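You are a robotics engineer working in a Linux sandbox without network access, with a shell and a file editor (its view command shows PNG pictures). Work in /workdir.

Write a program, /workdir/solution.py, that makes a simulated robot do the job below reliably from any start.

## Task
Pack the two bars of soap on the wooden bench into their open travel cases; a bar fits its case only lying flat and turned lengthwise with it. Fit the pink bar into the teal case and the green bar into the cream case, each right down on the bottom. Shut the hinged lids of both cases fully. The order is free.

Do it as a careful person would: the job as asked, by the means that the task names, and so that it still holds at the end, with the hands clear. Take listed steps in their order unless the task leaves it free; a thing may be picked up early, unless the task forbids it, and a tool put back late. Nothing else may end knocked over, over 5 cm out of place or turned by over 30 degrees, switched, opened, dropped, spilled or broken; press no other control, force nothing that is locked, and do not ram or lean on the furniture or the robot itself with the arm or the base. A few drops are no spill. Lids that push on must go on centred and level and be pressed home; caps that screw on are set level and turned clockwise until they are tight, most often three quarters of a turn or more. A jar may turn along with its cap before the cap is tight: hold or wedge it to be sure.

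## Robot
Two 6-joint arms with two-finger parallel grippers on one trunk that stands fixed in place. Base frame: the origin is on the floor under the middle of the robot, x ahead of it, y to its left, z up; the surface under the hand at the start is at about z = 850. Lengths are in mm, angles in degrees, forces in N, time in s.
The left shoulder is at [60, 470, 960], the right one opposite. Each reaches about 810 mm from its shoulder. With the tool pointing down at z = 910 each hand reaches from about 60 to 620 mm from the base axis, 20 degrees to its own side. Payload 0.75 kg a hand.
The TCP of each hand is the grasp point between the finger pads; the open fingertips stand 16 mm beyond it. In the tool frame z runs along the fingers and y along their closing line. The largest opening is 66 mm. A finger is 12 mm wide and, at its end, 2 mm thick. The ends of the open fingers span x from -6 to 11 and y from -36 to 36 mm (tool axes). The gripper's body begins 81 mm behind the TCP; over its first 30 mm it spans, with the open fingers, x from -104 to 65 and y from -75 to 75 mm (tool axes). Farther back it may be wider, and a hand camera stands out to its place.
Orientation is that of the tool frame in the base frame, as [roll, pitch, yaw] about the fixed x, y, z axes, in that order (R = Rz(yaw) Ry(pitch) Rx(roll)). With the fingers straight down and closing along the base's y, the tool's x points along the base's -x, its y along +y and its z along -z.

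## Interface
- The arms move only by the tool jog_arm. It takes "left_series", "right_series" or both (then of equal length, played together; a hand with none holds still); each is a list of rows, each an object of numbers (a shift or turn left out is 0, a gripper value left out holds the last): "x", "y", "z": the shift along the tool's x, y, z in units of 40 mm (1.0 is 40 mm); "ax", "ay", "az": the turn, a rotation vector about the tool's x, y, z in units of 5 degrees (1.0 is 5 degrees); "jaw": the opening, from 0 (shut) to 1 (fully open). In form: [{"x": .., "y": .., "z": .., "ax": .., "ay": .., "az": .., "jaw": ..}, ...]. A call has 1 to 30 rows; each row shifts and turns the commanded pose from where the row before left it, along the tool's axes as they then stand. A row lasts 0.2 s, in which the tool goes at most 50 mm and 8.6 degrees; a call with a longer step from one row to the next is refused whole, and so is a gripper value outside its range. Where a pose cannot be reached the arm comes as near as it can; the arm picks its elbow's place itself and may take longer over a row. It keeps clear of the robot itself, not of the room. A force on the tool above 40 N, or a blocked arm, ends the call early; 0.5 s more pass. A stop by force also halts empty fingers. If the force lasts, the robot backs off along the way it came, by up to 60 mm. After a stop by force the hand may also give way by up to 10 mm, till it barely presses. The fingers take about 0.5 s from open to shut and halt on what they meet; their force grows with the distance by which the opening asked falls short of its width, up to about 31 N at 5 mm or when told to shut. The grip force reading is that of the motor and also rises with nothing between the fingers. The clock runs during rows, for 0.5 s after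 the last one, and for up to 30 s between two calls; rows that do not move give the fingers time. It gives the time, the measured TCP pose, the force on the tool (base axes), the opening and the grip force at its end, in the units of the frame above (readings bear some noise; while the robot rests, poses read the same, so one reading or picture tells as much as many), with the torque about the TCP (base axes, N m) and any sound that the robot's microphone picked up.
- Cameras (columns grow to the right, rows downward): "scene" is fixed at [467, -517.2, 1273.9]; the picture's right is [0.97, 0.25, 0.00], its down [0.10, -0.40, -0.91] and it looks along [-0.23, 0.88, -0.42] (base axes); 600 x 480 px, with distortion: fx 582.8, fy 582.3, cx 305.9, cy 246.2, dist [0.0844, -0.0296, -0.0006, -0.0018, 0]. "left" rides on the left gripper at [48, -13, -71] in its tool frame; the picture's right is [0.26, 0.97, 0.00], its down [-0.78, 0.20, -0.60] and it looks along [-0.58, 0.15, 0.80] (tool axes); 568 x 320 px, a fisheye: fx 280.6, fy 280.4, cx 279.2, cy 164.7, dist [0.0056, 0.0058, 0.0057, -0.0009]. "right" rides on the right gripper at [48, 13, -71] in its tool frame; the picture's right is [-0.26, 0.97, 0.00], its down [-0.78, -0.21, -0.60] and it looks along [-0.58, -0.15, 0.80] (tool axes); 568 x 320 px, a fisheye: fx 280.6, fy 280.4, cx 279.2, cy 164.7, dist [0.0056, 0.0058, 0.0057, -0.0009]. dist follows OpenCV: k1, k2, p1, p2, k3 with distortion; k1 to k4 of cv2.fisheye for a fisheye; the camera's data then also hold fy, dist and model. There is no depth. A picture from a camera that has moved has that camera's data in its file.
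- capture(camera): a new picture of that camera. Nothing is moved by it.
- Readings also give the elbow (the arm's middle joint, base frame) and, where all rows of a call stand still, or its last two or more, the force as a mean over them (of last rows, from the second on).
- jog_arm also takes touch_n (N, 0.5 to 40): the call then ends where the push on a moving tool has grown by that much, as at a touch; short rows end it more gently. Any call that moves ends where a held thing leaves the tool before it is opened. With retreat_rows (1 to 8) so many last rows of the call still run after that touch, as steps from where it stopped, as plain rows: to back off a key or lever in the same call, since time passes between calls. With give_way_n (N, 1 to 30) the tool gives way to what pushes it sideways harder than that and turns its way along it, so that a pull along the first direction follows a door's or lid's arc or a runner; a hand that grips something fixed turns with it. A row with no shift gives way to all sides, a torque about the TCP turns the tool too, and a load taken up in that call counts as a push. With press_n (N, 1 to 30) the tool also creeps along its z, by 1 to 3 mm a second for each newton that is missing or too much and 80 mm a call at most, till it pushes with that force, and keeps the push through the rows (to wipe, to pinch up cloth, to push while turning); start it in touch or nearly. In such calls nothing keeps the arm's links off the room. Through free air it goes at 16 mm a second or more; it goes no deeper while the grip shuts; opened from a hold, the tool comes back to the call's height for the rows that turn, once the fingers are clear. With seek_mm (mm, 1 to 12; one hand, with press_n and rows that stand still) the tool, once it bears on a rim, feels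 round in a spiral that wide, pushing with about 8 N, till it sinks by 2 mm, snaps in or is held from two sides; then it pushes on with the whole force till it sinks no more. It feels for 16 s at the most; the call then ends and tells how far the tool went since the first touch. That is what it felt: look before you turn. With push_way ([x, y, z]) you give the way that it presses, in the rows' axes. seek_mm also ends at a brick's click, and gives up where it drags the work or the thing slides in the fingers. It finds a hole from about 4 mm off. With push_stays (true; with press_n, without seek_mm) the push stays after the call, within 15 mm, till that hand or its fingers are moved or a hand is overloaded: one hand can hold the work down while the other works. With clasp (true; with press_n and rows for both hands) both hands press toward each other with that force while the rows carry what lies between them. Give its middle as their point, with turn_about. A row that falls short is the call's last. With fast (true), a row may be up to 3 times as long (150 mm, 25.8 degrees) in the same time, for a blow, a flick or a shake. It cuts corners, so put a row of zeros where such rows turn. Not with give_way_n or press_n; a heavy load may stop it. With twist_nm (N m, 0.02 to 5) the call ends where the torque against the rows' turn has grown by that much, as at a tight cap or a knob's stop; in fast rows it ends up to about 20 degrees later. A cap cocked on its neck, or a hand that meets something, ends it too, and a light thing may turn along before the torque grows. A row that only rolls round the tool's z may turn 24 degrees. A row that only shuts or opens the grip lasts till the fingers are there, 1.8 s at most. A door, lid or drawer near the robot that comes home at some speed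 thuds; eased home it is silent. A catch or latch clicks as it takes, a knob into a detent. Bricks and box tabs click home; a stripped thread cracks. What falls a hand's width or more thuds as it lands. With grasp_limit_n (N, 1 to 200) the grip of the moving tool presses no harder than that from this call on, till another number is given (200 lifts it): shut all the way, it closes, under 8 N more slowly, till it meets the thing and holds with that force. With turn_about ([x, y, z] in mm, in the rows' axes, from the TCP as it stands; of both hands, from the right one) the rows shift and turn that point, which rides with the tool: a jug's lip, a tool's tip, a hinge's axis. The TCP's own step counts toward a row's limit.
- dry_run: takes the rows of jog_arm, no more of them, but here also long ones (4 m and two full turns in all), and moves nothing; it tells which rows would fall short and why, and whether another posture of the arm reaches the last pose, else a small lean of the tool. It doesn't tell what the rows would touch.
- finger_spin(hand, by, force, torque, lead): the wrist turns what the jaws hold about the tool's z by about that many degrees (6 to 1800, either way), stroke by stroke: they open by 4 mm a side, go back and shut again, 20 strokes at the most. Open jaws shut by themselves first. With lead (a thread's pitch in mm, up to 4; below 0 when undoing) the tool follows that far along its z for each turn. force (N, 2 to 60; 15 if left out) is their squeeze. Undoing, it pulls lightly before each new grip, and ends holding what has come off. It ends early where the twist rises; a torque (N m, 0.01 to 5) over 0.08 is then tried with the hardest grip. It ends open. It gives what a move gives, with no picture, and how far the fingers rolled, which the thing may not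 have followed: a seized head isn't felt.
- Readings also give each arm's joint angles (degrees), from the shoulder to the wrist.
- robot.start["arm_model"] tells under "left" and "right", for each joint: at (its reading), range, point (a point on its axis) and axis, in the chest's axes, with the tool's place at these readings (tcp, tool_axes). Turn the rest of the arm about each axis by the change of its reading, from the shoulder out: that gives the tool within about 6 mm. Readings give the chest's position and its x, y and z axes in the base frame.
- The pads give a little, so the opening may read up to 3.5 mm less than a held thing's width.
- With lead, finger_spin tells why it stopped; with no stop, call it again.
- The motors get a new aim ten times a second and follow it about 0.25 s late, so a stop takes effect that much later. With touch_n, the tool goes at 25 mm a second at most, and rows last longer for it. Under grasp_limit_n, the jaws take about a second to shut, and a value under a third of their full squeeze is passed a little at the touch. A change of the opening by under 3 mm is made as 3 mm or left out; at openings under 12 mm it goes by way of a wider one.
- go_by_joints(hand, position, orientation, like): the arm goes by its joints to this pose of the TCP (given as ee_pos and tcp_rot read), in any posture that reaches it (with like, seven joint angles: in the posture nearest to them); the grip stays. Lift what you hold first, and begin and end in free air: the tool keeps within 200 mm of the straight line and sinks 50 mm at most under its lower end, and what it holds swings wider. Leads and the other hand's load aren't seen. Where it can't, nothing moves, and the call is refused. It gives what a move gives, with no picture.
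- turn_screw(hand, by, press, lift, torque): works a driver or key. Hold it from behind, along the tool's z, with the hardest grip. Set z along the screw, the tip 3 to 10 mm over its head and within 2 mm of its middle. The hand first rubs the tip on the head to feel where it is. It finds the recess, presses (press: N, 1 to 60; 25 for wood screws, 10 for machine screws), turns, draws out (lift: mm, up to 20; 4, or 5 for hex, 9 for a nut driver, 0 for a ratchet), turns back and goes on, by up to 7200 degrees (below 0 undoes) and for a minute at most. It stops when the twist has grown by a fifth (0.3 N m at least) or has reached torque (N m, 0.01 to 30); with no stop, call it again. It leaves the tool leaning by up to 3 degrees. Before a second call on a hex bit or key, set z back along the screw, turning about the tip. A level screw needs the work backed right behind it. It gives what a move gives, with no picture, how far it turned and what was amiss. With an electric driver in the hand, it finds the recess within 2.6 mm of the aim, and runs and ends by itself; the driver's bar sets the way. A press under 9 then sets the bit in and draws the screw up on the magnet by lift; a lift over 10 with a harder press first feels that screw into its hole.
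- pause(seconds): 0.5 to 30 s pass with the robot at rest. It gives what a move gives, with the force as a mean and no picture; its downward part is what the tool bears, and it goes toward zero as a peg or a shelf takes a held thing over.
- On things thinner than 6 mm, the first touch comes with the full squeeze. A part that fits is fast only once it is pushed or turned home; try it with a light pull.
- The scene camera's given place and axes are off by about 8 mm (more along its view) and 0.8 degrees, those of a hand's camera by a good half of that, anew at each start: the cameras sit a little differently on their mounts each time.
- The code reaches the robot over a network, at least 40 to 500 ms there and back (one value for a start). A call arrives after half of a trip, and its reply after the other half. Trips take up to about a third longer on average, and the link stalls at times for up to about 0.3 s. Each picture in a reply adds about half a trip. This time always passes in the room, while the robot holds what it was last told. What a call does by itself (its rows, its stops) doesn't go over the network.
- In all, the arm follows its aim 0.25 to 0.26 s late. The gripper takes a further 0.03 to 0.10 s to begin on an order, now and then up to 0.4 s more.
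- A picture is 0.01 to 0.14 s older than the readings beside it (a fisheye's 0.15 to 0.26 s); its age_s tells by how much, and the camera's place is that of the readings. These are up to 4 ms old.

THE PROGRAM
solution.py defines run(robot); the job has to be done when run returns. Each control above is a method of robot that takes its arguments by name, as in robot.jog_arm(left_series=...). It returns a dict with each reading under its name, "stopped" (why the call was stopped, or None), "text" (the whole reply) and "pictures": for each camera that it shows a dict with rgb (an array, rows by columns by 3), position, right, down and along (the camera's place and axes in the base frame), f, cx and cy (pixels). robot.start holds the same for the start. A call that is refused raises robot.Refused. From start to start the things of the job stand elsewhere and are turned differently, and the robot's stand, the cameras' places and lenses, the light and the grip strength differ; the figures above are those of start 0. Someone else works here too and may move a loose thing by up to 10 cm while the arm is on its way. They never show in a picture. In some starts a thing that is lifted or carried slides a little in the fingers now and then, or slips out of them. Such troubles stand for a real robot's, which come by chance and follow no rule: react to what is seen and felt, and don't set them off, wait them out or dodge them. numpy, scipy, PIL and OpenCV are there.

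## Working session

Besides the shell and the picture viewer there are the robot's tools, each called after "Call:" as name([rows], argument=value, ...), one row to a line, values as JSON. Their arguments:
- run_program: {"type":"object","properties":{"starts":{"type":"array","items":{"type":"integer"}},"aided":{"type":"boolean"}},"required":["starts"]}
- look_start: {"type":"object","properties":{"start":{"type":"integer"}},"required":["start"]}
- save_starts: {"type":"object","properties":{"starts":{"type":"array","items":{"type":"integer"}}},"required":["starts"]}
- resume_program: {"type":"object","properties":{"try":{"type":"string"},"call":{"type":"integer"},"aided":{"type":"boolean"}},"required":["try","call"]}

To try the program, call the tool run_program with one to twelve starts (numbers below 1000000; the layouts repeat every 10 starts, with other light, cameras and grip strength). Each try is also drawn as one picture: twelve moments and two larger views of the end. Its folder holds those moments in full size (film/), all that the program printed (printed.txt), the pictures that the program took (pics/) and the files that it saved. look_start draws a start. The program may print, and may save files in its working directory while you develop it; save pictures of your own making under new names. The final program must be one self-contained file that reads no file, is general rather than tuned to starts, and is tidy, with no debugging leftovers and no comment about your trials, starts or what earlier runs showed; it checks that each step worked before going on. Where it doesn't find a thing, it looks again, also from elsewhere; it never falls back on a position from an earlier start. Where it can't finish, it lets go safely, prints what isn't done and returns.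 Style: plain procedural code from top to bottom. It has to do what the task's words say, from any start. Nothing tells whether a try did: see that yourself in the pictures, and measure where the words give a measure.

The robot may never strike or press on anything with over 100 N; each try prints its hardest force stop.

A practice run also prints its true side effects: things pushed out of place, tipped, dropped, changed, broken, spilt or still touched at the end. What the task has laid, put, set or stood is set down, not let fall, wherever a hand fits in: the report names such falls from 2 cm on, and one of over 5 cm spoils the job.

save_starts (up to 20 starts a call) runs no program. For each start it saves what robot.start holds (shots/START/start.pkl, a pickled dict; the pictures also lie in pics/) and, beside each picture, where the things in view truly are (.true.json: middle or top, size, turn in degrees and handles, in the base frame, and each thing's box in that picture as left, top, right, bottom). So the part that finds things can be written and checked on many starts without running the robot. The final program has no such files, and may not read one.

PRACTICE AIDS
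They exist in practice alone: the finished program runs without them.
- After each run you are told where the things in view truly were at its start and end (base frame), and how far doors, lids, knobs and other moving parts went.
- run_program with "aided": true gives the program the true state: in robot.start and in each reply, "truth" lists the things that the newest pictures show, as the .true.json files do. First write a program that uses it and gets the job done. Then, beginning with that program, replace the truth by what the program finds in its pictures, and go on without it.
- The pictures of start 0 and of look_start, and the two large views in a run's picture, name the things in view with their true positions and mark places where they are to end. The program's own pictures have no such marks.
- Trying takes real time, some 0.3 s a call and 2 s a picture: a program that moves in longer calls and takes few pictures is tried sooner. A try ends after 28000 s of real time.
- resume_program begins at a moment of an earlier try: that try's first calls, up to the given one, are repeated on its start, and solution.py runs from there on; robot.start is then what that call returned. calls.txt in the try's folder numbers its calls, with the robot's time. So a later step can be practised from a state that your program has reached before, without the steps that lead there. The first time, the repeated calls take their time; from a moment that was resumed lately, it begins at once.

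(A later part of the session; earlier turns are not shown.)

View /tmp/h.png

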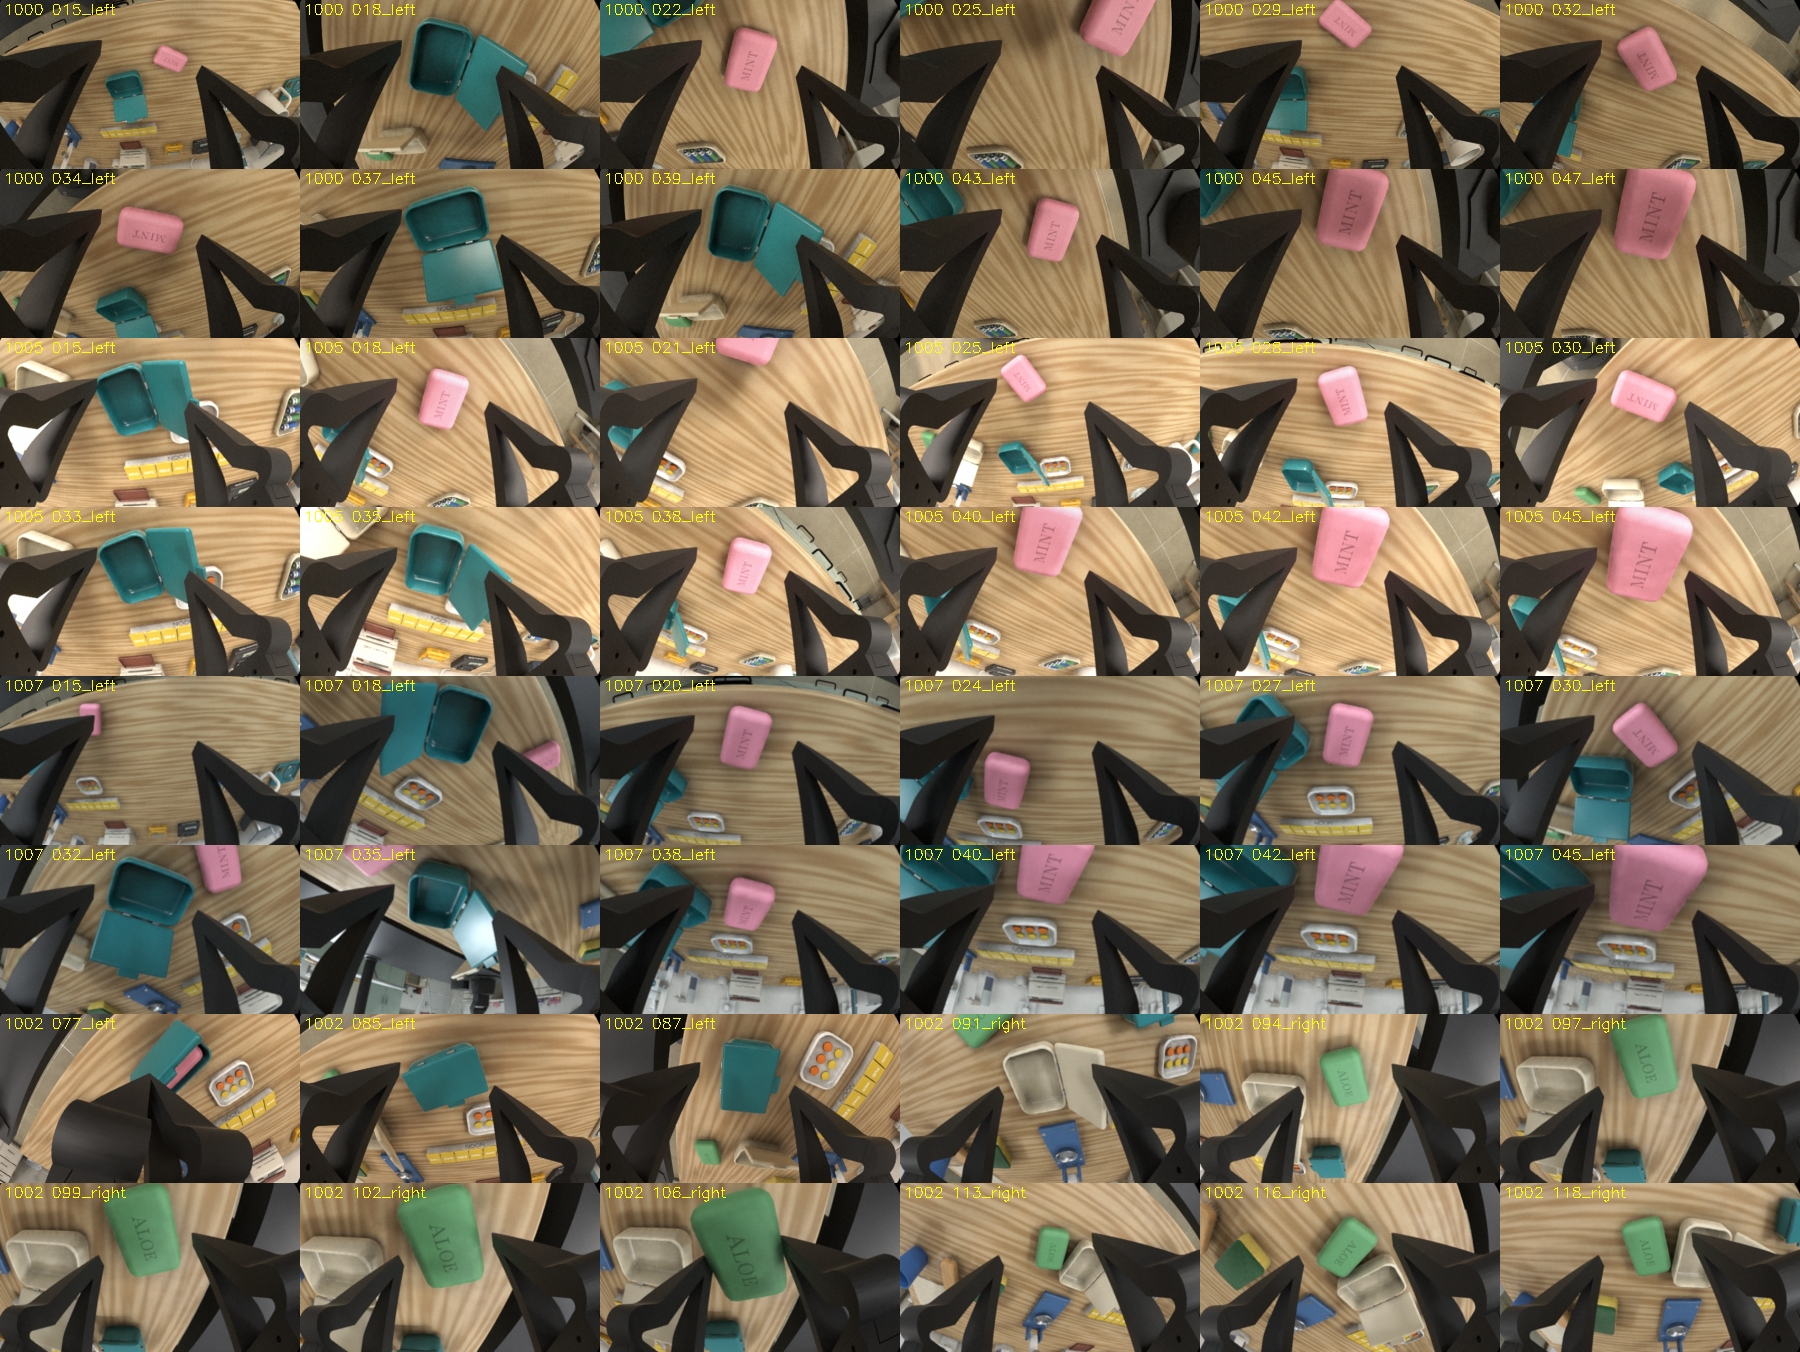

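Call:
run_program(starts=[73510,73511,73512,73513,73514,73515,73516,73517,73518,73519])

```text
start 73510: the program ran to its end; ended at 310 s after 161 calls; force stops 0; side effects: none; picture: runs/025_start73510/film.png
truly, at the start (base frame, mm): soap bar middle [371.0, 390.0, 863.0], turned -125.0 degrees; soap case top [422.0, 261.0, 854.0], turned -87.0 degrees; soap case lid middle [476.0, 264.0, 905.0], turned to 125.3 degrees (shut 0.0, open 130.0); soap bar middle [338.0, -53.0, 863.0], turned 29.0 degrees; soap case top [401.0, 53.0, 854.0], turned 32.0 degrees; soap case lid middle [372.0, 98.0, 905.0], turned to 125.3 degrees (shut 0.0, open 130.0); soap case middle [401.0, 53.0, 865.0], turned 32.0 degrees; soap case middle [422.0, 261.0, 865.0], turned -87.0 degrees; vitamin tablet middle [534.0, 262.0, 857.0], turned -90.0 degrees; vitamin tablet middle [534.0, 242.0, 857.0], turned -90.0 degrees; vitamin tablet middle [534.0, 222.0, 857.0], turned -90.0 degrees; tablet dish middle [545.0, 242.0, 857.0], turned -90.0 degrees; vitamin tablet middle [556.0, 262.0, 857.0], turned -90.0 degrees; vitamin tablet middle [556.0, 242.0, 857.0], turned -90.0 degrees; vitamin tablet middle [556.0, 222.0, 857.0], turned -90.0 degrees; crusher lever middle [655.0, -50.0, 968.0], turned to 85.0 degrees (shut 0.0, open 85.0)
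truly, at the end (base frame, mm): soap case top [424.0, 261.0, 854.0], turned -86.0 degrees; soap case lid middle [423.0, 261.0, 884.0], turned to -0.0 degrees (shut 0.0, open 130.0); soap bar middle [401.0, 53.0, 867.0], turned 33.0 degrees; soap case top [401.0, 53.0, 854.0], turned 33.0 degrees; soap case lid middle [401.0, 52.0, 884.0], turned to 0.1 degrees (shut 0.0, open 130.0); soap case middle [424.0, 261.0, 865.0], turned -86.0 degrees; rinse cup middle [560.0, -410.0, 893.0], turned -90.0 degrees; rechargeable battery middle [531.0, 585.0, 861.0], turned 180.0 degrees; rechargeable battery middle [552.0, 585.0, 861.0], turned 180.0 degrees; nail brush middle [560.0, -300.0, 867.0], turned 5.0 degrees; cell dish middle [562.0, 585.0, 858.0], turned -90.0 degrees; vitamin tablet middle [534.0, 262.0, 857.0], turned -90.0 degrees; rechargeable battery middle [573.0, 585.0, 861.0], turned 180.0 degrees; vitamin tablet middle [534.0, 242.0, 857.0], turned -90.0 degrees; vitamin tablet middle [556.0, 262.0, 857.0], turned -90.0 degrees; rechargeable battery middle [594.0, 585.0, 861.0], turned 180.0 degrees
truly, parts that move: soap case lid turns from 0 (shut) to 130 (open) degrees: 125.3 at the start, 125.3 to 125.3 on the way, 125.3 at the end; soap case lid turns from 0 (shut) to 130 (open) degrees: 125.3 at the start, 125.3 to 125.3 on the way, 125.3 at the end; crusher lever turns from 0 (shut) to 85 (open) degrees: 85 at the start, 85 to 85 on the way, 85 at the end; yellow monday lid turns from 0 (shut) to 115 (open) degrees: -0 at the start, -0 to -0 on the way, -0 at the end; yellow tuesday lid turns from 0 (shut) to 115 (open) degrees: -0 at the start, -0 to -0 on the way, -0 at the end; yellow wednesday lid turns from 0 (shut) to 115 (open) degrees: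 -0 at the start, -0 to -0 on the way, -0 at the end; soap case lid turns from 0 (shut) to 130 (open) degrees: 126 at the start, 126 to 126 on the way, 126 at the end; soap case lid turns from 0 (shut) to 130 (open) degrees: 80.8 at the start, -0 to 80.8 on the way, -0 at the end

start 73511: the program ran to its end; ended at 222 s after 138 calls; force stops 0; side effects: none; picture: runs/025_start73511/film.png
truly, at the start (base frame, mm): soap bar middle [308.0, 454.0, 863.0], turned -143.0 degrees; soap case top [449.0, 254.0, 854.0], turned 109.0 degrees; soap case lid middle [398.0, 236.0, 905.0], turned to 125.3 degrees (shut 0.0, open 130.0); soap bar middle [274.0, -66.0, 863.0], turned -11.0 degrees; soap case top [494.0, 17.0, 854.0], turned 18.0 degrees; soap case lid middle [477.0, 68.0, 905.0], turned to 125.3 degrees (shut 0.0, open 130.0); soap case middle [494.0, 17.0, 865.0], turned 18.0 degrees; soap case middle [449.0, 254.0, 865.0], turned 109.0 degrees; vitamin tablet middle [534.0, 213.0, 857.0], turned -90.0 degrees; vitamin tablet middle [534.0, 233.0, 857.0], turned -90.0 degrees; vitamin tablet middle [534.0, 253.0, 857.0], turned -90.0 degrees; crusher lever middle [655.0, -50.0, 968.0], turned to 85.0 degrees (shut 0.0, open 85.0); vitamin tablet middle [556.0, 213.0, 857.0], turned -90.0 degrees; tablet dish middle [545.0, 233.0, 857.0], turned -90.0 degrees; vitamin tablet middle [556.0, 233.0, 857.0], turned -90.0 degrees; vitamin tablet middle [556.0, 253.0, 857.0], turned -90.0 degrees
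truly, at the end (base frame, mm): soap case lid middle [450.0, 254.0, 884.0], turned to -0.0 degrees (shut 0.0, open 130.0); soap case top [493.0, 20.0, 854.0], turned 18.0 degrees; soap case lid middle [493.0, 19.0, 884.0], turned to -0.0 degrees (shut 0.0, open 130.0); soap case middle [449.0, 254.0, 865.0], turned 109.0 degrees; rinse cup middle [560.0, -410.0, 893.0], turned -90.0 degrees; nail brush middle [560.0, -300.0, 867.0], turned 5.0 degrees; vitamin tablet middle [534.0, 253.0, 857.0], turned -90.0 degrees; vitamin tablet middle [534.0, 233.0, 857.0], turned -90.0 degrees; vitamin tablet middle [556.0, 253.0, 857.0], turned -90.0 degrees; tablet dish middle [545.0, 233.0, 857.0], turned -90.0 degrees; vitamin tablet middle [534.0, 213.0, 857.0], turned -90.0 degrees; vitamin tablet middle [556.0, 233.0, 857.0], turned -90.0 degrees; vitamin tablet middle [556.0, 213.0, 857.0], turned -90.0 degrees; sponge middle [560.0, -210.0, 866.0]; yellow monday lid middle [633.0, 293.0, 872.0], turned to -0.0 degrees (shut 0.0, open 115.0); yellow tuesday lid middle [633.0, 263.0, 872.0], turned to -0.0 degrees (shut 0.0, open 115.0)
truly, parts that move: soap case lid turns from 0 (shut) to 130 (open) degrees: 125.3 at the start, 125.3 to 125.3 on the way, 125.3 at the end; soap case lid turns from 0 (shut) to 130 (open) degrees: 125.3 at the start, 125.3 to 125.3 on the way, 125.3 at the end; crusher lever turns from 0 (shut) to 85 (open) degrees: 85 at the start, 85 to 85 on the way, 85 at the end; yellow monday lid turns from 0 (shut) to 115 (open) degrees: -0 at the start, -0 to -0 on the way, -0 at the end; yellow tuesday lid turns from 0 (shut) to 115 (open) degrees: -0 at the start, -0 to -0 on the way, -0 at the end; yellow wednesday lid turns from 0 (shut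) to 115 (open) degrees: -0 at the start, -0 to -0 on the way, -0 at the end; yellow thursday lid turns from 0 (shut) to 115 (open) degrees: -0 at the start, -0 to -0 on the way, -0 at the end; soap case lid turns from 0 (shut) to 130 (open) degrees: 80.5 at the start, -0 to 80.5 on the way, -0 at the end

start 73512: the program ran to its end; ended at 220 s after 126 calls; force stops 0; side effects: none; picture: runs/025_start73512/film.png
truly, at the start (base frame, mm): soap bar middle [294.0, 272.0, 863.0], turned 84.0 degrees; soap case top [331.0, 71.0, 854.0], turned 102.0 degrees; soap case lid middle [278.0, 60.0, 905.0], turned to 125.3 degrees (shut 0.0, open 130.0); soap bar middle [312.0, -135.0, 863.0], turned 110.0 degrees; soap case top [415.0, -100.0, 854.0], turned -3.0 degrees; soap case lid middle [417.0, -46.0, 905.0], turned to 125.3 degrees (shut 0.0, open 130.0); soap case middle [331.0, 71.0, 865.0], turned 102.0 degrees; vitamin tablet middle [421.0, 150.0, 857.0], turned -90.0 degrees; vitamin tablet middle [421.0, 130.0, 857.0], turned -90.0 degrees; vitamin tablet middle [421.0, 110.0, 857.0], turned -90.0 degrees; tablet dish middle [432.0, 130.0, 857.0], turned -90.0 degrees; vitamin tablet middle [443.0, 150.0, 857.0], turned -90.0 degrees; vitamin tablet middle [443.0, 130.0, 857.0], turned -90.0 degrees; vitamin tablet middle [443.0, 110.0, 857.0], turned -90.0 degrees; yellow tuesday lid middle [520.0, 160.0, 872.0], turned to -0.0 degrees (shut 0.0, open 115.0); yellow monday lid middle [520.0, 190.0, 872.0], turned to -0.0 degrees (shut 0.0, open 115.0)
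truly, at the end (base frame, mm): soap bar middle [331.0, 70.0, 867.0], turned 102.0 degrees; soap case top [331.0, 71.0, 854.0], turned 102.0 degrees; soap case lid middle [332.0, 71.0, 884.0], turned to -0.0 degrees (shut 0.0, open 130.0); soap bar middle [414.0, -100.0, 867.0], turned -2.0 degrees; soap case top [415.0, -99.0, 854.0], turned -2.0 degrees; soap case lid middle [415.0, -100.0, 884.0], turned to -0.0 degrees (shut 0.0, open 130.0); rinse cup middle [560.0, -460.0, 893.0], turned -90.0 degrees; rechargeable battery middle [531.0, 535.0, 861.0], turned 180.0 degrees; nail brush middle [560.0, -350.0, 867.0], turned 5.0 degrees; rechargeable battery middle [552.0, 535.0, 861.0], turned 180.0 degrees; cell dish middle [562.0, 535.0, 858.0], turned -90.0 degrees; rechargeable battery middle [573.0, 535.0, 861.0], turned 180.0 degrees; rechargeable battery middle [594.0, 535.0, 861.0], turned 180.0 degrees; sponge middle [560.0, -260.0, 866.0]; vitamin tablet middle [421.0, 150.0, 857.0], turned -90.0 degrees; yellow monday lid middle [520.0, 190.0, 872.0], turned to -0.0 degrees (shut 0.0, open 115.0)
truly, parts that move: soap case lid turns from 0 (shut) to 130 (open) degrees: 125.3 at the start, -0 to 125.3 on the way, -0 at the end; soap case lid turns from 0 (shut) to 130 (open) degrees: 125.3 at the start, 80.5 to 125.3 on the way, 80.5 at the end; yellow tuesday lid turns from 0 (shut) to 115 (open) degrees: -0 at the start, -0 to -0 on the way, -0 at the end; yellow monday lid turns from 0 (shut) to 115 (open) degrees: -0 at the start, -0 to -0 on the way, -0 at the end; yellow sunday lid turns from 0 (shut) to 115 (open) degrees: -0 at the start, -0 to -0 on the way, -0 at the end; yellow saturday lid turns from 0 (shut) to 115 (open) degrees: -0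 at the start, -0 to -0 on the way, -0 at the end; yellow thursday lid turns from 0 (shut) to 115 (open) degrees: -0 at the start, -0 to -0 on the way, -0 at the end; yellow wednesday lid turns from 0 (shut) to 115 (open) degrees: -0 at the start, -0 to -0 on the way, -0 at the end

start 73513: the program ran to its end; ended at 201 s after 127 calls; force stops 0; side effects: none; picture: runs/025_start73513/film.png
truly, at the start (base frame, mm): soap bar middle [412.0, 328.0, 863.0], turned 24.0 degrees; soap case top [462.0, 124.0, 854.0], turned -50.0 degrees; soap case lid middle [503.0, 159.0, 905.0], turned to 125.3 degrees (shut 0.0, open 130.0); soap bar middle [303.0, -192.0, 863.0], turned -97.0 degrees; soap case top [438.0, -16.0, 854.0], turned 43.0 degrees; soap case lid middle [401.0, 23.0, 905.0], turned to 125.3 degrees (shut 0.0, open 130.0); soap case middle [462.0, 124.0, 865.0], turned -50.0 degrees; soap case middle [438.0, -16.0, 865.0], turned 43.0 degrees; vitamin tablet middle [569.0, 180.0, 857.0], turned -90.0 degrees; vitamin tablet middle [569.0, 160.0, 857.0], turned -90.0 degrees; vitamin tablet middle [569.0, 200.0, 857.0], turned -90.0 degrees; tablet dish middle [580.0, 180.0, 857.0], turned -90.0 degrees; vitamin tablet middle [591.0, 180.0, 857.0], turned -90.0 degrees; vitamin tablet middle [591.0, 160.0, 857.0], turned -90.0 degrees; vitamin tablet middle [591.0, 200.0, 857.0], turned -90.0 degrees; sponge middle [560.0, -210.0, 866.0]
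truly, at the end (base frame, mm): soap case top [462.0, 124.0, 854.0], turned -50.0 degrees; soap case lid middle [462.0, 124.0, 884.0], turned to -0.0 degrees (shut 0.0, open 130.0); soap bar middle [438.0, -17.0, 867.0], turned -137.0 degrees; soap case top [438.0, -15.0, 854.0], turned 43.0 degrees; soap case lid middle [438.0, -15.0, 884.0], turned to -0.0 degrees (shut 0.0, open 130.0); rinse cup middle [560.0, -410.0, 893.0], turned -90.0 degrees; nail brush middle [560.0, -300.0, 867.0], turned 5.0 degrees; sponge middle [560.0, -210.0, 866.0]; soap case middle [462.0, 124.0, 865.0], turned -50.0 degrees; vitamin tablet middle [569.0, 200.0, 857.0], turned -90.0 degrees; vitamin tablet middle [569.0, 180.0, 857.0], turned -90.0 degrees
truly, parts that move: soap case lid turns from 0 (shut) to 130 (open) degrees: 125.3 at the start, 125.3 to 125.3 on the way, 125.3 at the end; soap case lid turns from 0 (shut) to 130 (open) degrees: 125.3 at the start, 125.3 to 125.3 on the way, 125.3 at the end; crusher lever turns from 0 (shut) to 85 (open) degrees: 85 at the start, 85 to 85 on the way, 85 at the end; yellow wednesday lid turns from 0 (shut) to 115 (open) degrees: -0 at the start, -0 to -0 on the way, -0 at the end; first aid drawer slides from 0 (shut) to 328 (open) mm: 0 at the start, 0 to 0 on the way, 0 at the end; yellow monday lid turns from 0 (shut) to 115 (open) degrees: -0 at the start, -0 to -0 on the way, -0 at the end; yellow friday lid turns from 0 (shut) to 115 (open) degrees: -0 at the start, -0 to -0 on the way, -0 at the end; soap case lid turns from 0 (shut) to 130 (open) degrees: 125.4 at the start, 0 to 125.4 on the way, -0 at the end

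start 73514: the program ran to its end; ended at 239 s after 131 calls; force stops 0; side effects: none; picture: runs/025_start73514/film.png
truly, at the start (base frame, mm): soap bar middle [346.0, 415.0, 863.0], turned 139.0 degrees; soap case top [405.0, 205.0, 854.0], turned 122.0 degrees; soap case lid middle [359.0, 177.0, 905.0], turned to 125.3 degrees (shut 0.0, open 130.0); soap bar middle [316.0, -129.0, 863.0], turned 87.0 degrees; soap case top [391.0, 5.0, 854.0], turned 179.0 degrees; soap case lid middle [390.0, -49.0, 905.0], turned to 125.3 degrees (shut 0.0, open 130.0); soap case middle [391.0, 5.0, 865.0], turned 179.0 degrees; soap case middle [405.0, 205.0, 865.0], turned 122.0 degrees; vitamin tablet middle [534.0, 202.0, 857.0], turned -90.0 degrees; vitamin tablet middle [534.0, 182.0, 857.0], turned -90.0 degrees; vitamin tablet middle [534.0, 162.0, 857.0], turned -90.0 degrees; tablet dish middle [545.0, 182.0, 857.0], turned -90.0 degrees; vitamin tablet middle [556.0, 202.0, 857.0], turned -90.0 degrees; vitamin tablet middle [556.0, 182.0, 857.0], turned -90.0 degrees; crusher lever middle [655.0, -100.0, 968.0], turned to 85.0 degrees (shut 0.0, open 85.0); sponge middle [560.0, -260.0, 866.0]
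truly, at the end (base frame, mm): soap case top [405.0, 205.0, 854.0], turned 122.0 degrees; soap case lid middle [406.0, 206.0, 884.0], turned to -0.0 degrees (shut 0.0, open 130.0); soap bar middle [391.0, 6.0, 867.0], turned -1.0 degrees; soap case top [391.0, 5.0, 854.0], turned 179.0 degrees; soap case lid middle [391.0, 6.0, 884.0], turned to -0.0 degrees (shut 0.0, open 130.0); rinse cup middle [560.0, -460.0, 893.0], turned -90.0 degrees; nail brush middle [560.0, -350.0, 867.0], turned 5.0 degrees; soap case middle [405.0, 205.0, 865.0], turned 122.0 degrees; cell dish middle [562.0, 535.0, 858.0], turned -90.0 degrees; sponge middle [560.0, -260.0, 866.0]; vitamin tablet middle [534.0, 202.0, 857.0], turned -90.0 degrees; vitamin tablet middle [534.0, 182.0, 857.0], turned -90.0 degrees; vitamin tablet middle [556.0, 202.0, 857.0], turned -90.0 degrees; tablet dish middle [545.0, 182.0, 857.0], turned -90.0 degrees
truly, parts that move: soap case lid turns from 0 (shut) to 130 (open) degrees: 125.3 at the start, -0 to 125.4 on the way, -0 at the end; soap case lid turns from 0 (shut) to 130 (open) degrees: 125.3 at the start, -0 to 125.3 on the way, -0 at the end; crusher lever turns from 0 (shut) to 85 (open) degrees: 85 at the start, 85 to 85 on the way, 85 at the end; yellow tuesday lid turns from 0 (shut) to 115 (open) degrees: -0 at the start, -0 to -0 on the way, -0 at the end; yellow monday lid turns from 0 (shut) to 115 (open) degrees: -0 at the start, -0 to -0 on the way, -0 at the end; yellow thursday lid turns from 0 (shut) to 115 (open) degrees: -0 at the start, -0 to -0 on the way, -0 at the end; yellow wednesday lid turns from 0 (shut) to 115 (open) degrees: -0 at the start, -0 to -0 on the way, -0 at the end; yellow sunday lid turns from 0 (shut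) to 115 (open) degrees: -0 at the start, -0 to -0 on the way, -0 at the end

start 73515: the program ran to its end; ended at 353 s after 184 calls; force stops 0; side effects: none; picture: runs/025_start73515/film.png
truly, at the start (base frame, mm): soap bar middle [390.0, 311.0, 863.0], turned -154.0 degrees; soap case top [535.0, 209.0, 854.0], turned 7.0 degrees; soap case lid middle [528.0, 262.0, 905.0], turned to 125.3 degrees (shut 0.0, open 130.0); soap bar middle [450.0, -44.0, 863.0], turned 157.0 degrees; soap case top [481.0, 82.0, 854.0], turned -129.0 degrees; soap case lid middle [523.0, 48.0, 905.0], turned to 125.3 degrees (shut 0.0, open 130.0); soap case middle [481.0, 82.0, 865.0], turned -129.0 degrees; soap case middle [535.0, 209.0, 865.0], turned 7.0 degrees; vitamin tablet middle [584.0, 279.0, 857.0], turned -90.0 degrees; vitamin tablet middle [584.0, 299.0, 857.0], turned -90.0 degrees; vitamin tablet middle [584.0, 319.0, 857.0], turned -90.0 degrees; tablet dish middle [595.0, 299.0, 857.0], turned -90.0 degrees; vitamin tablet middle [606.0, 279.0, 857.0], turned -90.0 degrees; vitamin tablet middle [606.0, 299.0, 857.0], turned -90.0 degrees; vitamin tablet middle [606.0, 319.0, 857.0], turned -90.0 degrees; crusher lever middle [705.0, -100.0, 968.0], turned to 85.0 degrees (shut 0.0, open 85.0)
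truly, at the end (base frame, mm): soap bar middle [535.0, 211.0, 867.0], turned -173.0 degrees; soap case top [535.0, 208.0, 854.0], turned 7.0 degrees; soap case lid middle [535.0, 208.0, 884.0], turned to -0.0 degrees (shut 0.0, open 130.0); soap bar middle [482.0, 81.0, 867.0], turned 50.0 degrees; soap case top [481.0, 83.0, 854.0], turned -129.0 degrees; soap case lid middle [481.0, 83.0, 884.0], turned to -0.0 degrees (shut 0.0, open 130.0); rinse cup middle [610.0, -460.0, 893.0], turned -90.0 degrees; vitamin tablet middle [584.0, 319.0, 857.0], turned -90.0 degrees; nail brush middle [610.0, -350.0, 867.0], turned 5.0 degrees; vitamin tablet middle [584.0, 299.0, 857.0], turned -90.0 degrees; vitamin tablet middle [584.0, 279.0, 857.0], turned -90.0 degrees; soap case middle [535.0, 208.0, 865.0], turned 7.0 degrees; tablet dish middle [595.0, 299.0, 857.0], turned -90.0 degrees; vitamin tablet middle [606.0, 319.0, 857.0], turned -90.0 degrees; vitamin tablet middle [606.0, 299.0, 857.0], turned -90.0 degrees; vitamin tablet middle [606.0, 279.0, 857.0], turned -90.0 degrees
truly, parts that move: soap case lid turns from 0 (shut) to 130 (open) degrees: 125.3 at the start, 125.3 to 125.3 on the way, 125.3 at the end; soap case lid turns from 0 (shut) to 130 (open) degrees: 125.3 at the start, 65.6 to 125.3 on the way, 65.6 at the end; crusher lever turns from 0 (shut) to 85 (open) degrees: 85 at the start, 85 to 85 on the way, 85 at the end; yellow friday lid turns from 0 (shut) to 115 (open) degrees: -0 at the start, -0 to -0 on the way, -0 at the end; first aid drawer slides from 0 (shut) to 328 (open) mm: 0 at the start, 0 to 0 on the way, 0 at the end; yellow saturday lid turns from 0 (shut) to 115 (open) degrees: -0 at the start, -0 to -0 on the way, -0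 at the end; yellow sunday lid turns from 0 (shut) to 115 (open) degrees: -0 at the start, -0 to -0 on the way, -0 at the end; soap case lid turns from 0 (shut) to 130 (open) degrees: 127.2 at the start, -0 to 127.2 on the way, -0 at the end

start 73516: the program ran to its end; ended at 257 s after 127 calls; force stops 0; side effects: none; picture: runs/025_start73516/film.png
truly, at the start (base frame, mm): soap bar middle [345.0, 292.0, 863.0], turned 134.0 degrees; soap case top [460.0, 42.0, 854.0], turned 88.0 degrees; soap case lid middle [406.0, 44.0, 905.0], turned to 125.3 degrees (shut 0.0, open 130.0); soap bar middle [313.0, -197.0, 863.0], turned 56.0 degrees; soap case top [433.0, -107.0, 854.0], turned -83.0 degrees; soap case lid middle [486.0, -101.0, 905.0], turned to 125.3 degrees (shut 0.0, open 130.0); soap case middle [433.0, -107.0, 865.0], turned -83.0 degrees; soap case middle [460.0, 42.0, 865.0], turned 88.0 degrees; sponge middle [560.0, -260.0, 866.0]; crusher lever middle [655.0, -100.0, 968.0], turned to 85.0 degrees (shut 0.0, open 85.0); nail brush middle [560.0, -350.0, 867.0], turned 5.0 degrees; vitamin tablet middle [534.0, 59.0, 857.0], turned -90.0 degrees; vitamin tablet middle [534.0, 99.0, 857.0], turned -90.0 degrees; vitamin tablet middle [534.0, 79.0, 857.0], turned -90.0 degrees; tablet dish middle [545.0, 79.0, 857.0], turned -90.0 degrees; vitamin tablet middle [556.0, 59.0, 857.0], turned -90.0 degrees
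truly, at the end (base frame, mm): soap case top [461.0, 41.0, 854.0], turned 87.0 degrees; soap case lid middle [461.0, 41.0, 884.0], turned to -0.0 degrees (shut 0.0, open 130.0); soap case top [434.0, -106.0, 854.0], turned -83.0 degrees; soap case lid middle [433.0, -106.0, 884.0], turned to -0.0 degrees (shut 0.0, open 130.0); rinse cup middle [560.0, -460.0, 893.0], turned -90.0 degrees; nail brush middle [560.0, -350.0, 867.0], turned 5.0 degrees; sponge middle [560.0, -260.0, 866.0]; soap case middle [434.0, -106.0, 865.0], turned -83.0 degrees
truly, parts that move: soap case lid turns from 0 (shut) to 130 (open) degrees: 125.3 at the start, 79.9 to 125.4 on the way, 79.9 at the end; soap case lid turns from 0 (shut) to 130 (open) degrees: 125.3 at the start, 125.3 to 125.3 on the way, 125.3 at the end; crusher lever turns from 0 (shut) to 85 (open) degrees: 85 at the start, 85 to 85 on the way, 85 at the end; yellow sunday lid turns from 0 (shut) to 115 (open) degrees: -0 at the start, -0 to -0 on the way, -0 at the end; travel drawer slides from 0 (shut) to 328 (open) mm: 0 at the start, 0 to 0 on the way, 0 at the end; yellow tuesday lid turns from 0 (shut) to 115 (open) degrees: -0 at the start, -0 to -0 on the way, -0 at the end; yellow monday lid turns from 0 (shut) to 115 (open) degrees: -0 at the start, -0 to -0 on the way, -0 at the end; yellow thursday lid turns from 0 (shut) to 115 (open) degrees: -0 at the start, -0 to -0 on the way, -0 at the end

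start 73517: the program ran to its end; ended at 214 s after 130 calls; force stops 0; side effects: none; picture: runs/025_start73517/film.png
truly, at the start (base frame, mm): soap bar middle [291.0, 217.0, 863.0], turned 166.0 degrees; soap case top [357.0, 74.0, 854.0], turned -149.0 degrees; soap case lid middle [385.0, 28.0, 905.0], turned to 125.3 degrees (shut 0.0, open 130.0); soap bar middle [313.0, -262.0, 863.0], turned 31.0 degrees; soap case top [337.0, -104.0, 854.0], turned 21.0 degrees; soap case lid middle [317.0, -54.0, 905.0], turned to 125.3 degrees (shut 0.0, open 130.0); soap case middle [337.0, -104.0, 865.0], turned 21.0 degrees; soap case middle [357.0, 74.0, 865.0], turned -149.0 degrees; sponge middle [560.0, -260.0, 866.0]; nail brush middle [560.0, -350.0, 867.0], turned 5.0 degrees; crusher lever middle [655.0, -100.0, 968.0], turned to 85.0 degrees (shut 0.0, open 85.0); vitamin tablet middle [491.0, 130.0, 857.0], turned -90.0 degrees; vitamin tablet middle [491.0, 150.0, 857.0], turned -90.0 degrees; vitamin tablet middle [491.0, 110.0, 857.0], turned -90.0 degrees; tablet dish middle [502.0, 130.0, 857.0], turned -90.0 degrees; vitamin tablet middle [513.0, 130.0, 857.0], turned -90.0 degrees
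truly, at the end (base frame, mm): soap bar middle [357.0, 72.0, 867.0], turned -149.0 degrees; soap case top [357.0, 74.0, 854.0], turned -149.0 degrees; soap case lid middle [357.0, 74.0, 884.0], turned to -0.0 degrees (shut 0.0, open 130.0); soap bar middle [337.0, -105.0, 867.0], turned 21.0 degrees; soap case top [337.0, -104.0, 854.0], turned 21.0 degrees; soap case lid middle [337.0, -105.0, 884.0], turned to 0.1 degrees (shut 0.0, open 130.0); rinse cup middle [560.0, -460.0, 893.0], turned -90.0 degrees; nail brush middle [560.0, -350.0, 867.0], turned 5.0 degrees; sponge middle [560.0, -260.0, 866.0]; soap case middle [337.0, -104.0, 865.0], turned 21.0 degrees; vitamin tablet middle [491.0, 150.0, 857.0], turned -90.0 degrees; vitamin tablet middle [513.0, 150.0, 857.0], turned -90.0 degrees; vitamin tablet middle [491.0, 130.0, 857.0], turned -90.0 degrees
truly, parts that move: soap case lid turns from 0 (shut) to 130 (open) degrees: 125.3 at the start, -0 to 125.3 on the way, -0 at the end; soap case lid turns from 0 (shut) to 130 (open) degrees: 125.3 at the start, 0.1 to 125.3 on the way, 0.1 at the end; crusher lever turns from 0 (shut) to 85 (open) degrees: 85 at the start, 85 to 85 on the way, 85 at the end; yellow sunday lid turns from 0 (shut) to 115 (open) degrees: -0 at the start, -0 to -0 on the way, -0 at the end; yellow saturday lid turns from 0 (shut) to 115 (open) degrees: -0 at the start, -0 to -0 on the way, -0 at the end; first aid drawer slides from 0 (shut) to 328 (open) mm: 0 at the start, 0 to 0 on the way, 0 at the end; yellow monday lid turns from 0 (shut) to 115 (open) degrees: -0 at the start, -0 to -0 on the way, -0 at the end; yellow tuesday lid turns from 0 (shut) to 115 (open) degrees: -0 at the start, -0 to -0 on the way, -0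 at the end

start 73518: the program ran to its end; ended at 375 s after 217 calls; force stops 0; side effects: none; picture: runs/025_start73518/film.png
truly, at the start (base frame, mm): soap bar middle [316.0, 199.0, 863.0], turned 12.0 degrees; soap case top [414.0, 97.0, 854.0], turned 68.0 degrees; soap case lid middle [364.0, 117.0, 905.0], turned to 125.3 degrees (shut 0.0, open 130.0); soap bar middle [319.0, -208.0, 863.0], turned 93.0 degrees; soap case top [436.0, -44.0, 854.0], turned 147.0 degrees; soap case lid middle [407.0, -89.0, 905.0], turned to 125.3 degrees (shut 0.0, open 130.0); soap case middle [414.0, 97.0, 865.0], turned 68.0 degrees; soap case middle [436.0, -44.0, 865.0], turned 147.0 degrees; vitamin tablet middle [534.0, 119.0, 857.0], turned -90.0 degrees; vitamin tablet middle [534.0, 99.0, 857.0], turned -90.0 degrees; vitamin tablet middle [534.0, 79.0, 857.0], turned -90.0 degrees; tablet dish middle [545.0, 99.0, 857.0], turned -90.0 degrees; vitamin tablet middle [556.0, 119.0, 857.0], turned -90.0 degrees; vitamin tablet middle [556.0, 99.0, 857.0], turned -90.0 degrees; vitamin tablet middle [556.0, 79.0, 857.0], turned -90.0 degrees; sponge middle [560.0, -260.0, 866.0]
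truly, at the end (base frame, mm): soap bar middle [410.0, 100.0, 867.0], turned -113.0 degrees; soap case top [413.0, 98.0, 854.0], turned 68.0 degrees; soap case lid middle [413.0, 98.0, 884.0], turned to -0.0 degrees (shut 0.0, open 130.0); soap bar middle [435.0, -46.0, 867.0], turned -35.0 degrees; soap case top [436.0, -44.0, 854.0], turned 147.0 degrees; soap case lid middle [436.0, -44.0, 884.0], turned to -0.0 degrees (shut 0.0, open 130.0); rinse cup middle [560.0, -460.0, 893.0], turned -90.0 degrees; nail brush middle [560.0, -350.0, 867.0], turned 5.0 degrees; sponge middle [560.0, -260.0, 866.0]; soap case middle [413.0, 98.0, 865.0], turned 68.0 degrees
truly, parts that move: soap case lid turns from 0 (shut) to 130 (open) degrees: 125.3 at the start, 125.3 to 125.3 on the way, 125.3 at the end; soap case lid turns from 0 (shut) to 130 (open) degrees: 125.3 at the start, 0 to 125.3 on the way, 0 at the end; crusher lever turns from 0 (shut) to 85 (open) degrees: 85 at the start, 85 to 85 on the way, 85 at the end; yellow monday lid turns from 0 (shut) to 115 (open) degrees: -0 at the start, -0 to -0 on the way, -0 at the end; yellow tuesday lid turns from 0 (shut) to 115 (open) degrees: -0 at the start, -0 to -0 on the way, -0 at the end; first aid drawer slides from 0 (shut) to 328 (open) mm: 0 at the start, 0 to 0 on the way, 0 at the end; yellow thursday lid turns from 0 (shut) to 115 (open) degrees: -0 at the start, -0 to -0 on the way, -0 at the end; yellow wednesday lid turns from 0 (shut) to 115 (open) degrees: -0 at the start, -0 to -0 on the way, -0 at the end

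start 73519: the program ran to its end; ended at 353 s after 194 calls; force stops 0; side effects: none; picture: runs/025_start73519/film.png
truly, at the start (base frame, mm): soap bar middle [269.0, 244.0, 863.0], turned -8.0 degrees; soap case top [410.0, 27.0, 854.0], turned 3.0 degrees; soap case lid middle [407.0, 81.0, 905.0], turned to 125.3 degrees (shut 0.0, open 130.0); soap bar middle [254.0, -260.0, 863.0], turned -78.0 degrees; soap case top [351.0, -136.0, 854.0], turned 99.0 degrees; soap case lid middle [298.0, -145.0, 905.0], turned to 125.3 degrees (shut 0.0, open 130.0); soap case middle [351.0, -136.0, 865.0], turned 99.0 degrees; soap case middle [410.0, 27.0, 865.0], turned 3.0 degrees; vitamin tablet middle [417.0, 110.0, 857.0], turned -90.0 degrees; vitamin tablet middle [417.0, 130.0, 857.0], turned -90.0 degrees; sponge middle [560.0, -260.0, 866.0]; vitamin tablet middle [439.0, 110.0, 857.0], turned -90.0 degrees; vitamin tablet middle [417.0, 150.0, 857.0], turned -90.0 degrees; tablet dish middle [428.0, 130.0, 857.0], turned -90.0 degrees; vitamin tablet middle [439.0, 130.0, 857.0], turned -90.0 degrees; vitamin tablet middle [439.0, 150.0, 857.0], turned -90.0 degrees
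truly, at the end (base frame, mm): soap case top [410.0, 27.0, 854.0], turned 3.0 degrees; soap case lid middle [410.0, 26.0, 884.0], turned to -0.0 degrees (shut 0.0, open 130.0); soap case top [351.0, -136.0, 854.0], turned 99.0 degrees; soap case lid middle [352.0, -136.0, 884.0], turned to -0.0 degrees (shut 0.0, open 130.0); rinse cup middle [560.0, -460.0, 893.0], turned -90.0 degrees; nail brush middle [560.0, -350.0, 867.0], turned 5.0 degrees; soap case middle [351.0, -136.0, 865.0], turned 99.0 degrees; sponge middle [560.0, -260.0, 866.0]; vitamin tablet middle [417.0, 150.0, 857.0], turned -90.0 degrees; vitamin tablet middle [439.0, 150.0, 857.0], turned -90.0 degrees; yellow monday lid middle [516.0, 190.0, 872.0], turned to -0.0 degrees (shut 0.0, open 115.0); vitamin tablet middle [417.0, 130.0, 857.0], turned -90.0 degrees; tablet dish middle [428.0, 130.0, 857.0], turned -90.0 degrees; vitamin tablet middle [439.0, 130.0, 857.0], turned -90.0 degrees; yellow tuesday lid middle [516.0, 160.0, 872.0], turned to -0.0 degrees (shut 0.0, open 115.0); vitamin tablet middle [417.0, 110.0, 857.0], turned -90.0 degrees
truly, parts that move: soap case lid turns from 0 (shut) to 130 (open) degrees: 125.3 at the start, 80.9 to 125.3 on the way, 80.9 at the end; soap case lid turns from 0 (shut) to 130 (open) degrees: 125.3 at the start, 125.3 to 125.3 on the way, 125.3 at the end; yellow sunday lid turns from 0 (shut) to 115 (open) degrees: -0 at the start, -0 to -0 on the way, -0 at the end; crusher lever turns from 0 (shut) to 85 (open) degrees: 85 at the start, 85 to 85 on the way, 85 at the end; yellow saturday lid turns from 0 (shut) to 115 (open) degrees: -0 at the start, -0 to -0 on the way, -0 at the end; yellow friday lid turns from 0 (shut) to 115 (open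) degrees: -0 at the start, -0 to -0 on the way, -0 at the end; yellow monday lid turns from 0 (shut) to 115 (open) degrees: -0 at the start, -0 to -0 on the way, -0 at the end; yellow tuesday lid turns from 0 (shut) to 115 (open) degrees: -0 at the start, -0 to -0 on the way, -0 at the end
```

```bash
cd /workdir && for s in 0 1 2 3 4 5 6 7 8 9; do d=runs/025_start7351$s; echo "$d printed:[$(cat $d/printed.txt)] go_by_joints: $(grep go_by_joints $d/calls.txt | awk '{printf "#%s@%s ",$1,$2}') captures $(grep -c capture $d/calls.txt)"; done
cat > hm.py <<'EOF'
import sys,glob,cv2,numpy as np
d=sys.argv[1]; fs=sorted(f for f in glob.glob(f'runs/{d}/pics/*.png') if '000_' not in f.split('/')[-1])
ims=[]
for f in fs:
    c=cv2.resize(cv2.imread(f),(200,113),interpolation=cv2.INTER_AREA); cv2.putText(c,f.split('/')[-1][:5],(3,14),0,.45,(0,255,255),1); ims.append(c)
while len(ims)%9: ims.append(np.zeros_like(ims[0]))
cv2.imwrite(sys.argv[2],np.vstack([np.hstack(ims[i:i+9]) for i in range(0,len(ims),9)]))
EOF
for s in 0 5 8 9; do python3 hm.py 025_start7351$s /tmp/h$s.png; done
```

```text
runs/025_start73510 printed:[] go_by_joints: #1@1.1  captures 51
runs/025_start73511 printed:[] go_by_joints: #1@1.0  captures 44
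runs/025_start73512 printed:[] go_by_joints: #1@1.0 #3@5.6  captures 43
runs/025_start73513 printed:[] go_by_joints: #1@0.9 #3@5.3  captures 43
runs/025_start73514 printed:[] go_by_joints: #1@1.0 #3@4.8  captures 44
runs/025_start73515 printed:[] go_by_joints: #1@1.1 #3@5.7 #28@57.3 #109@199.6  captures 63
runs/025_start73516 printed:[] go_by_joints: #1@1.1 #3@6.7  captures 43
runs/025_start73517 printed:[] go_by_joints: #1@1.0 #3@5.8  captures 44
runs/025_start73518 printed:[] go_by_joints: #1@1.0 #3@6.0 #148@256.4  captures 77
runs/025_start73519 printed:[] go_by_joints: #1@1.2 #3@6.8 #28@53.7 #52@97.2  captures 68
```

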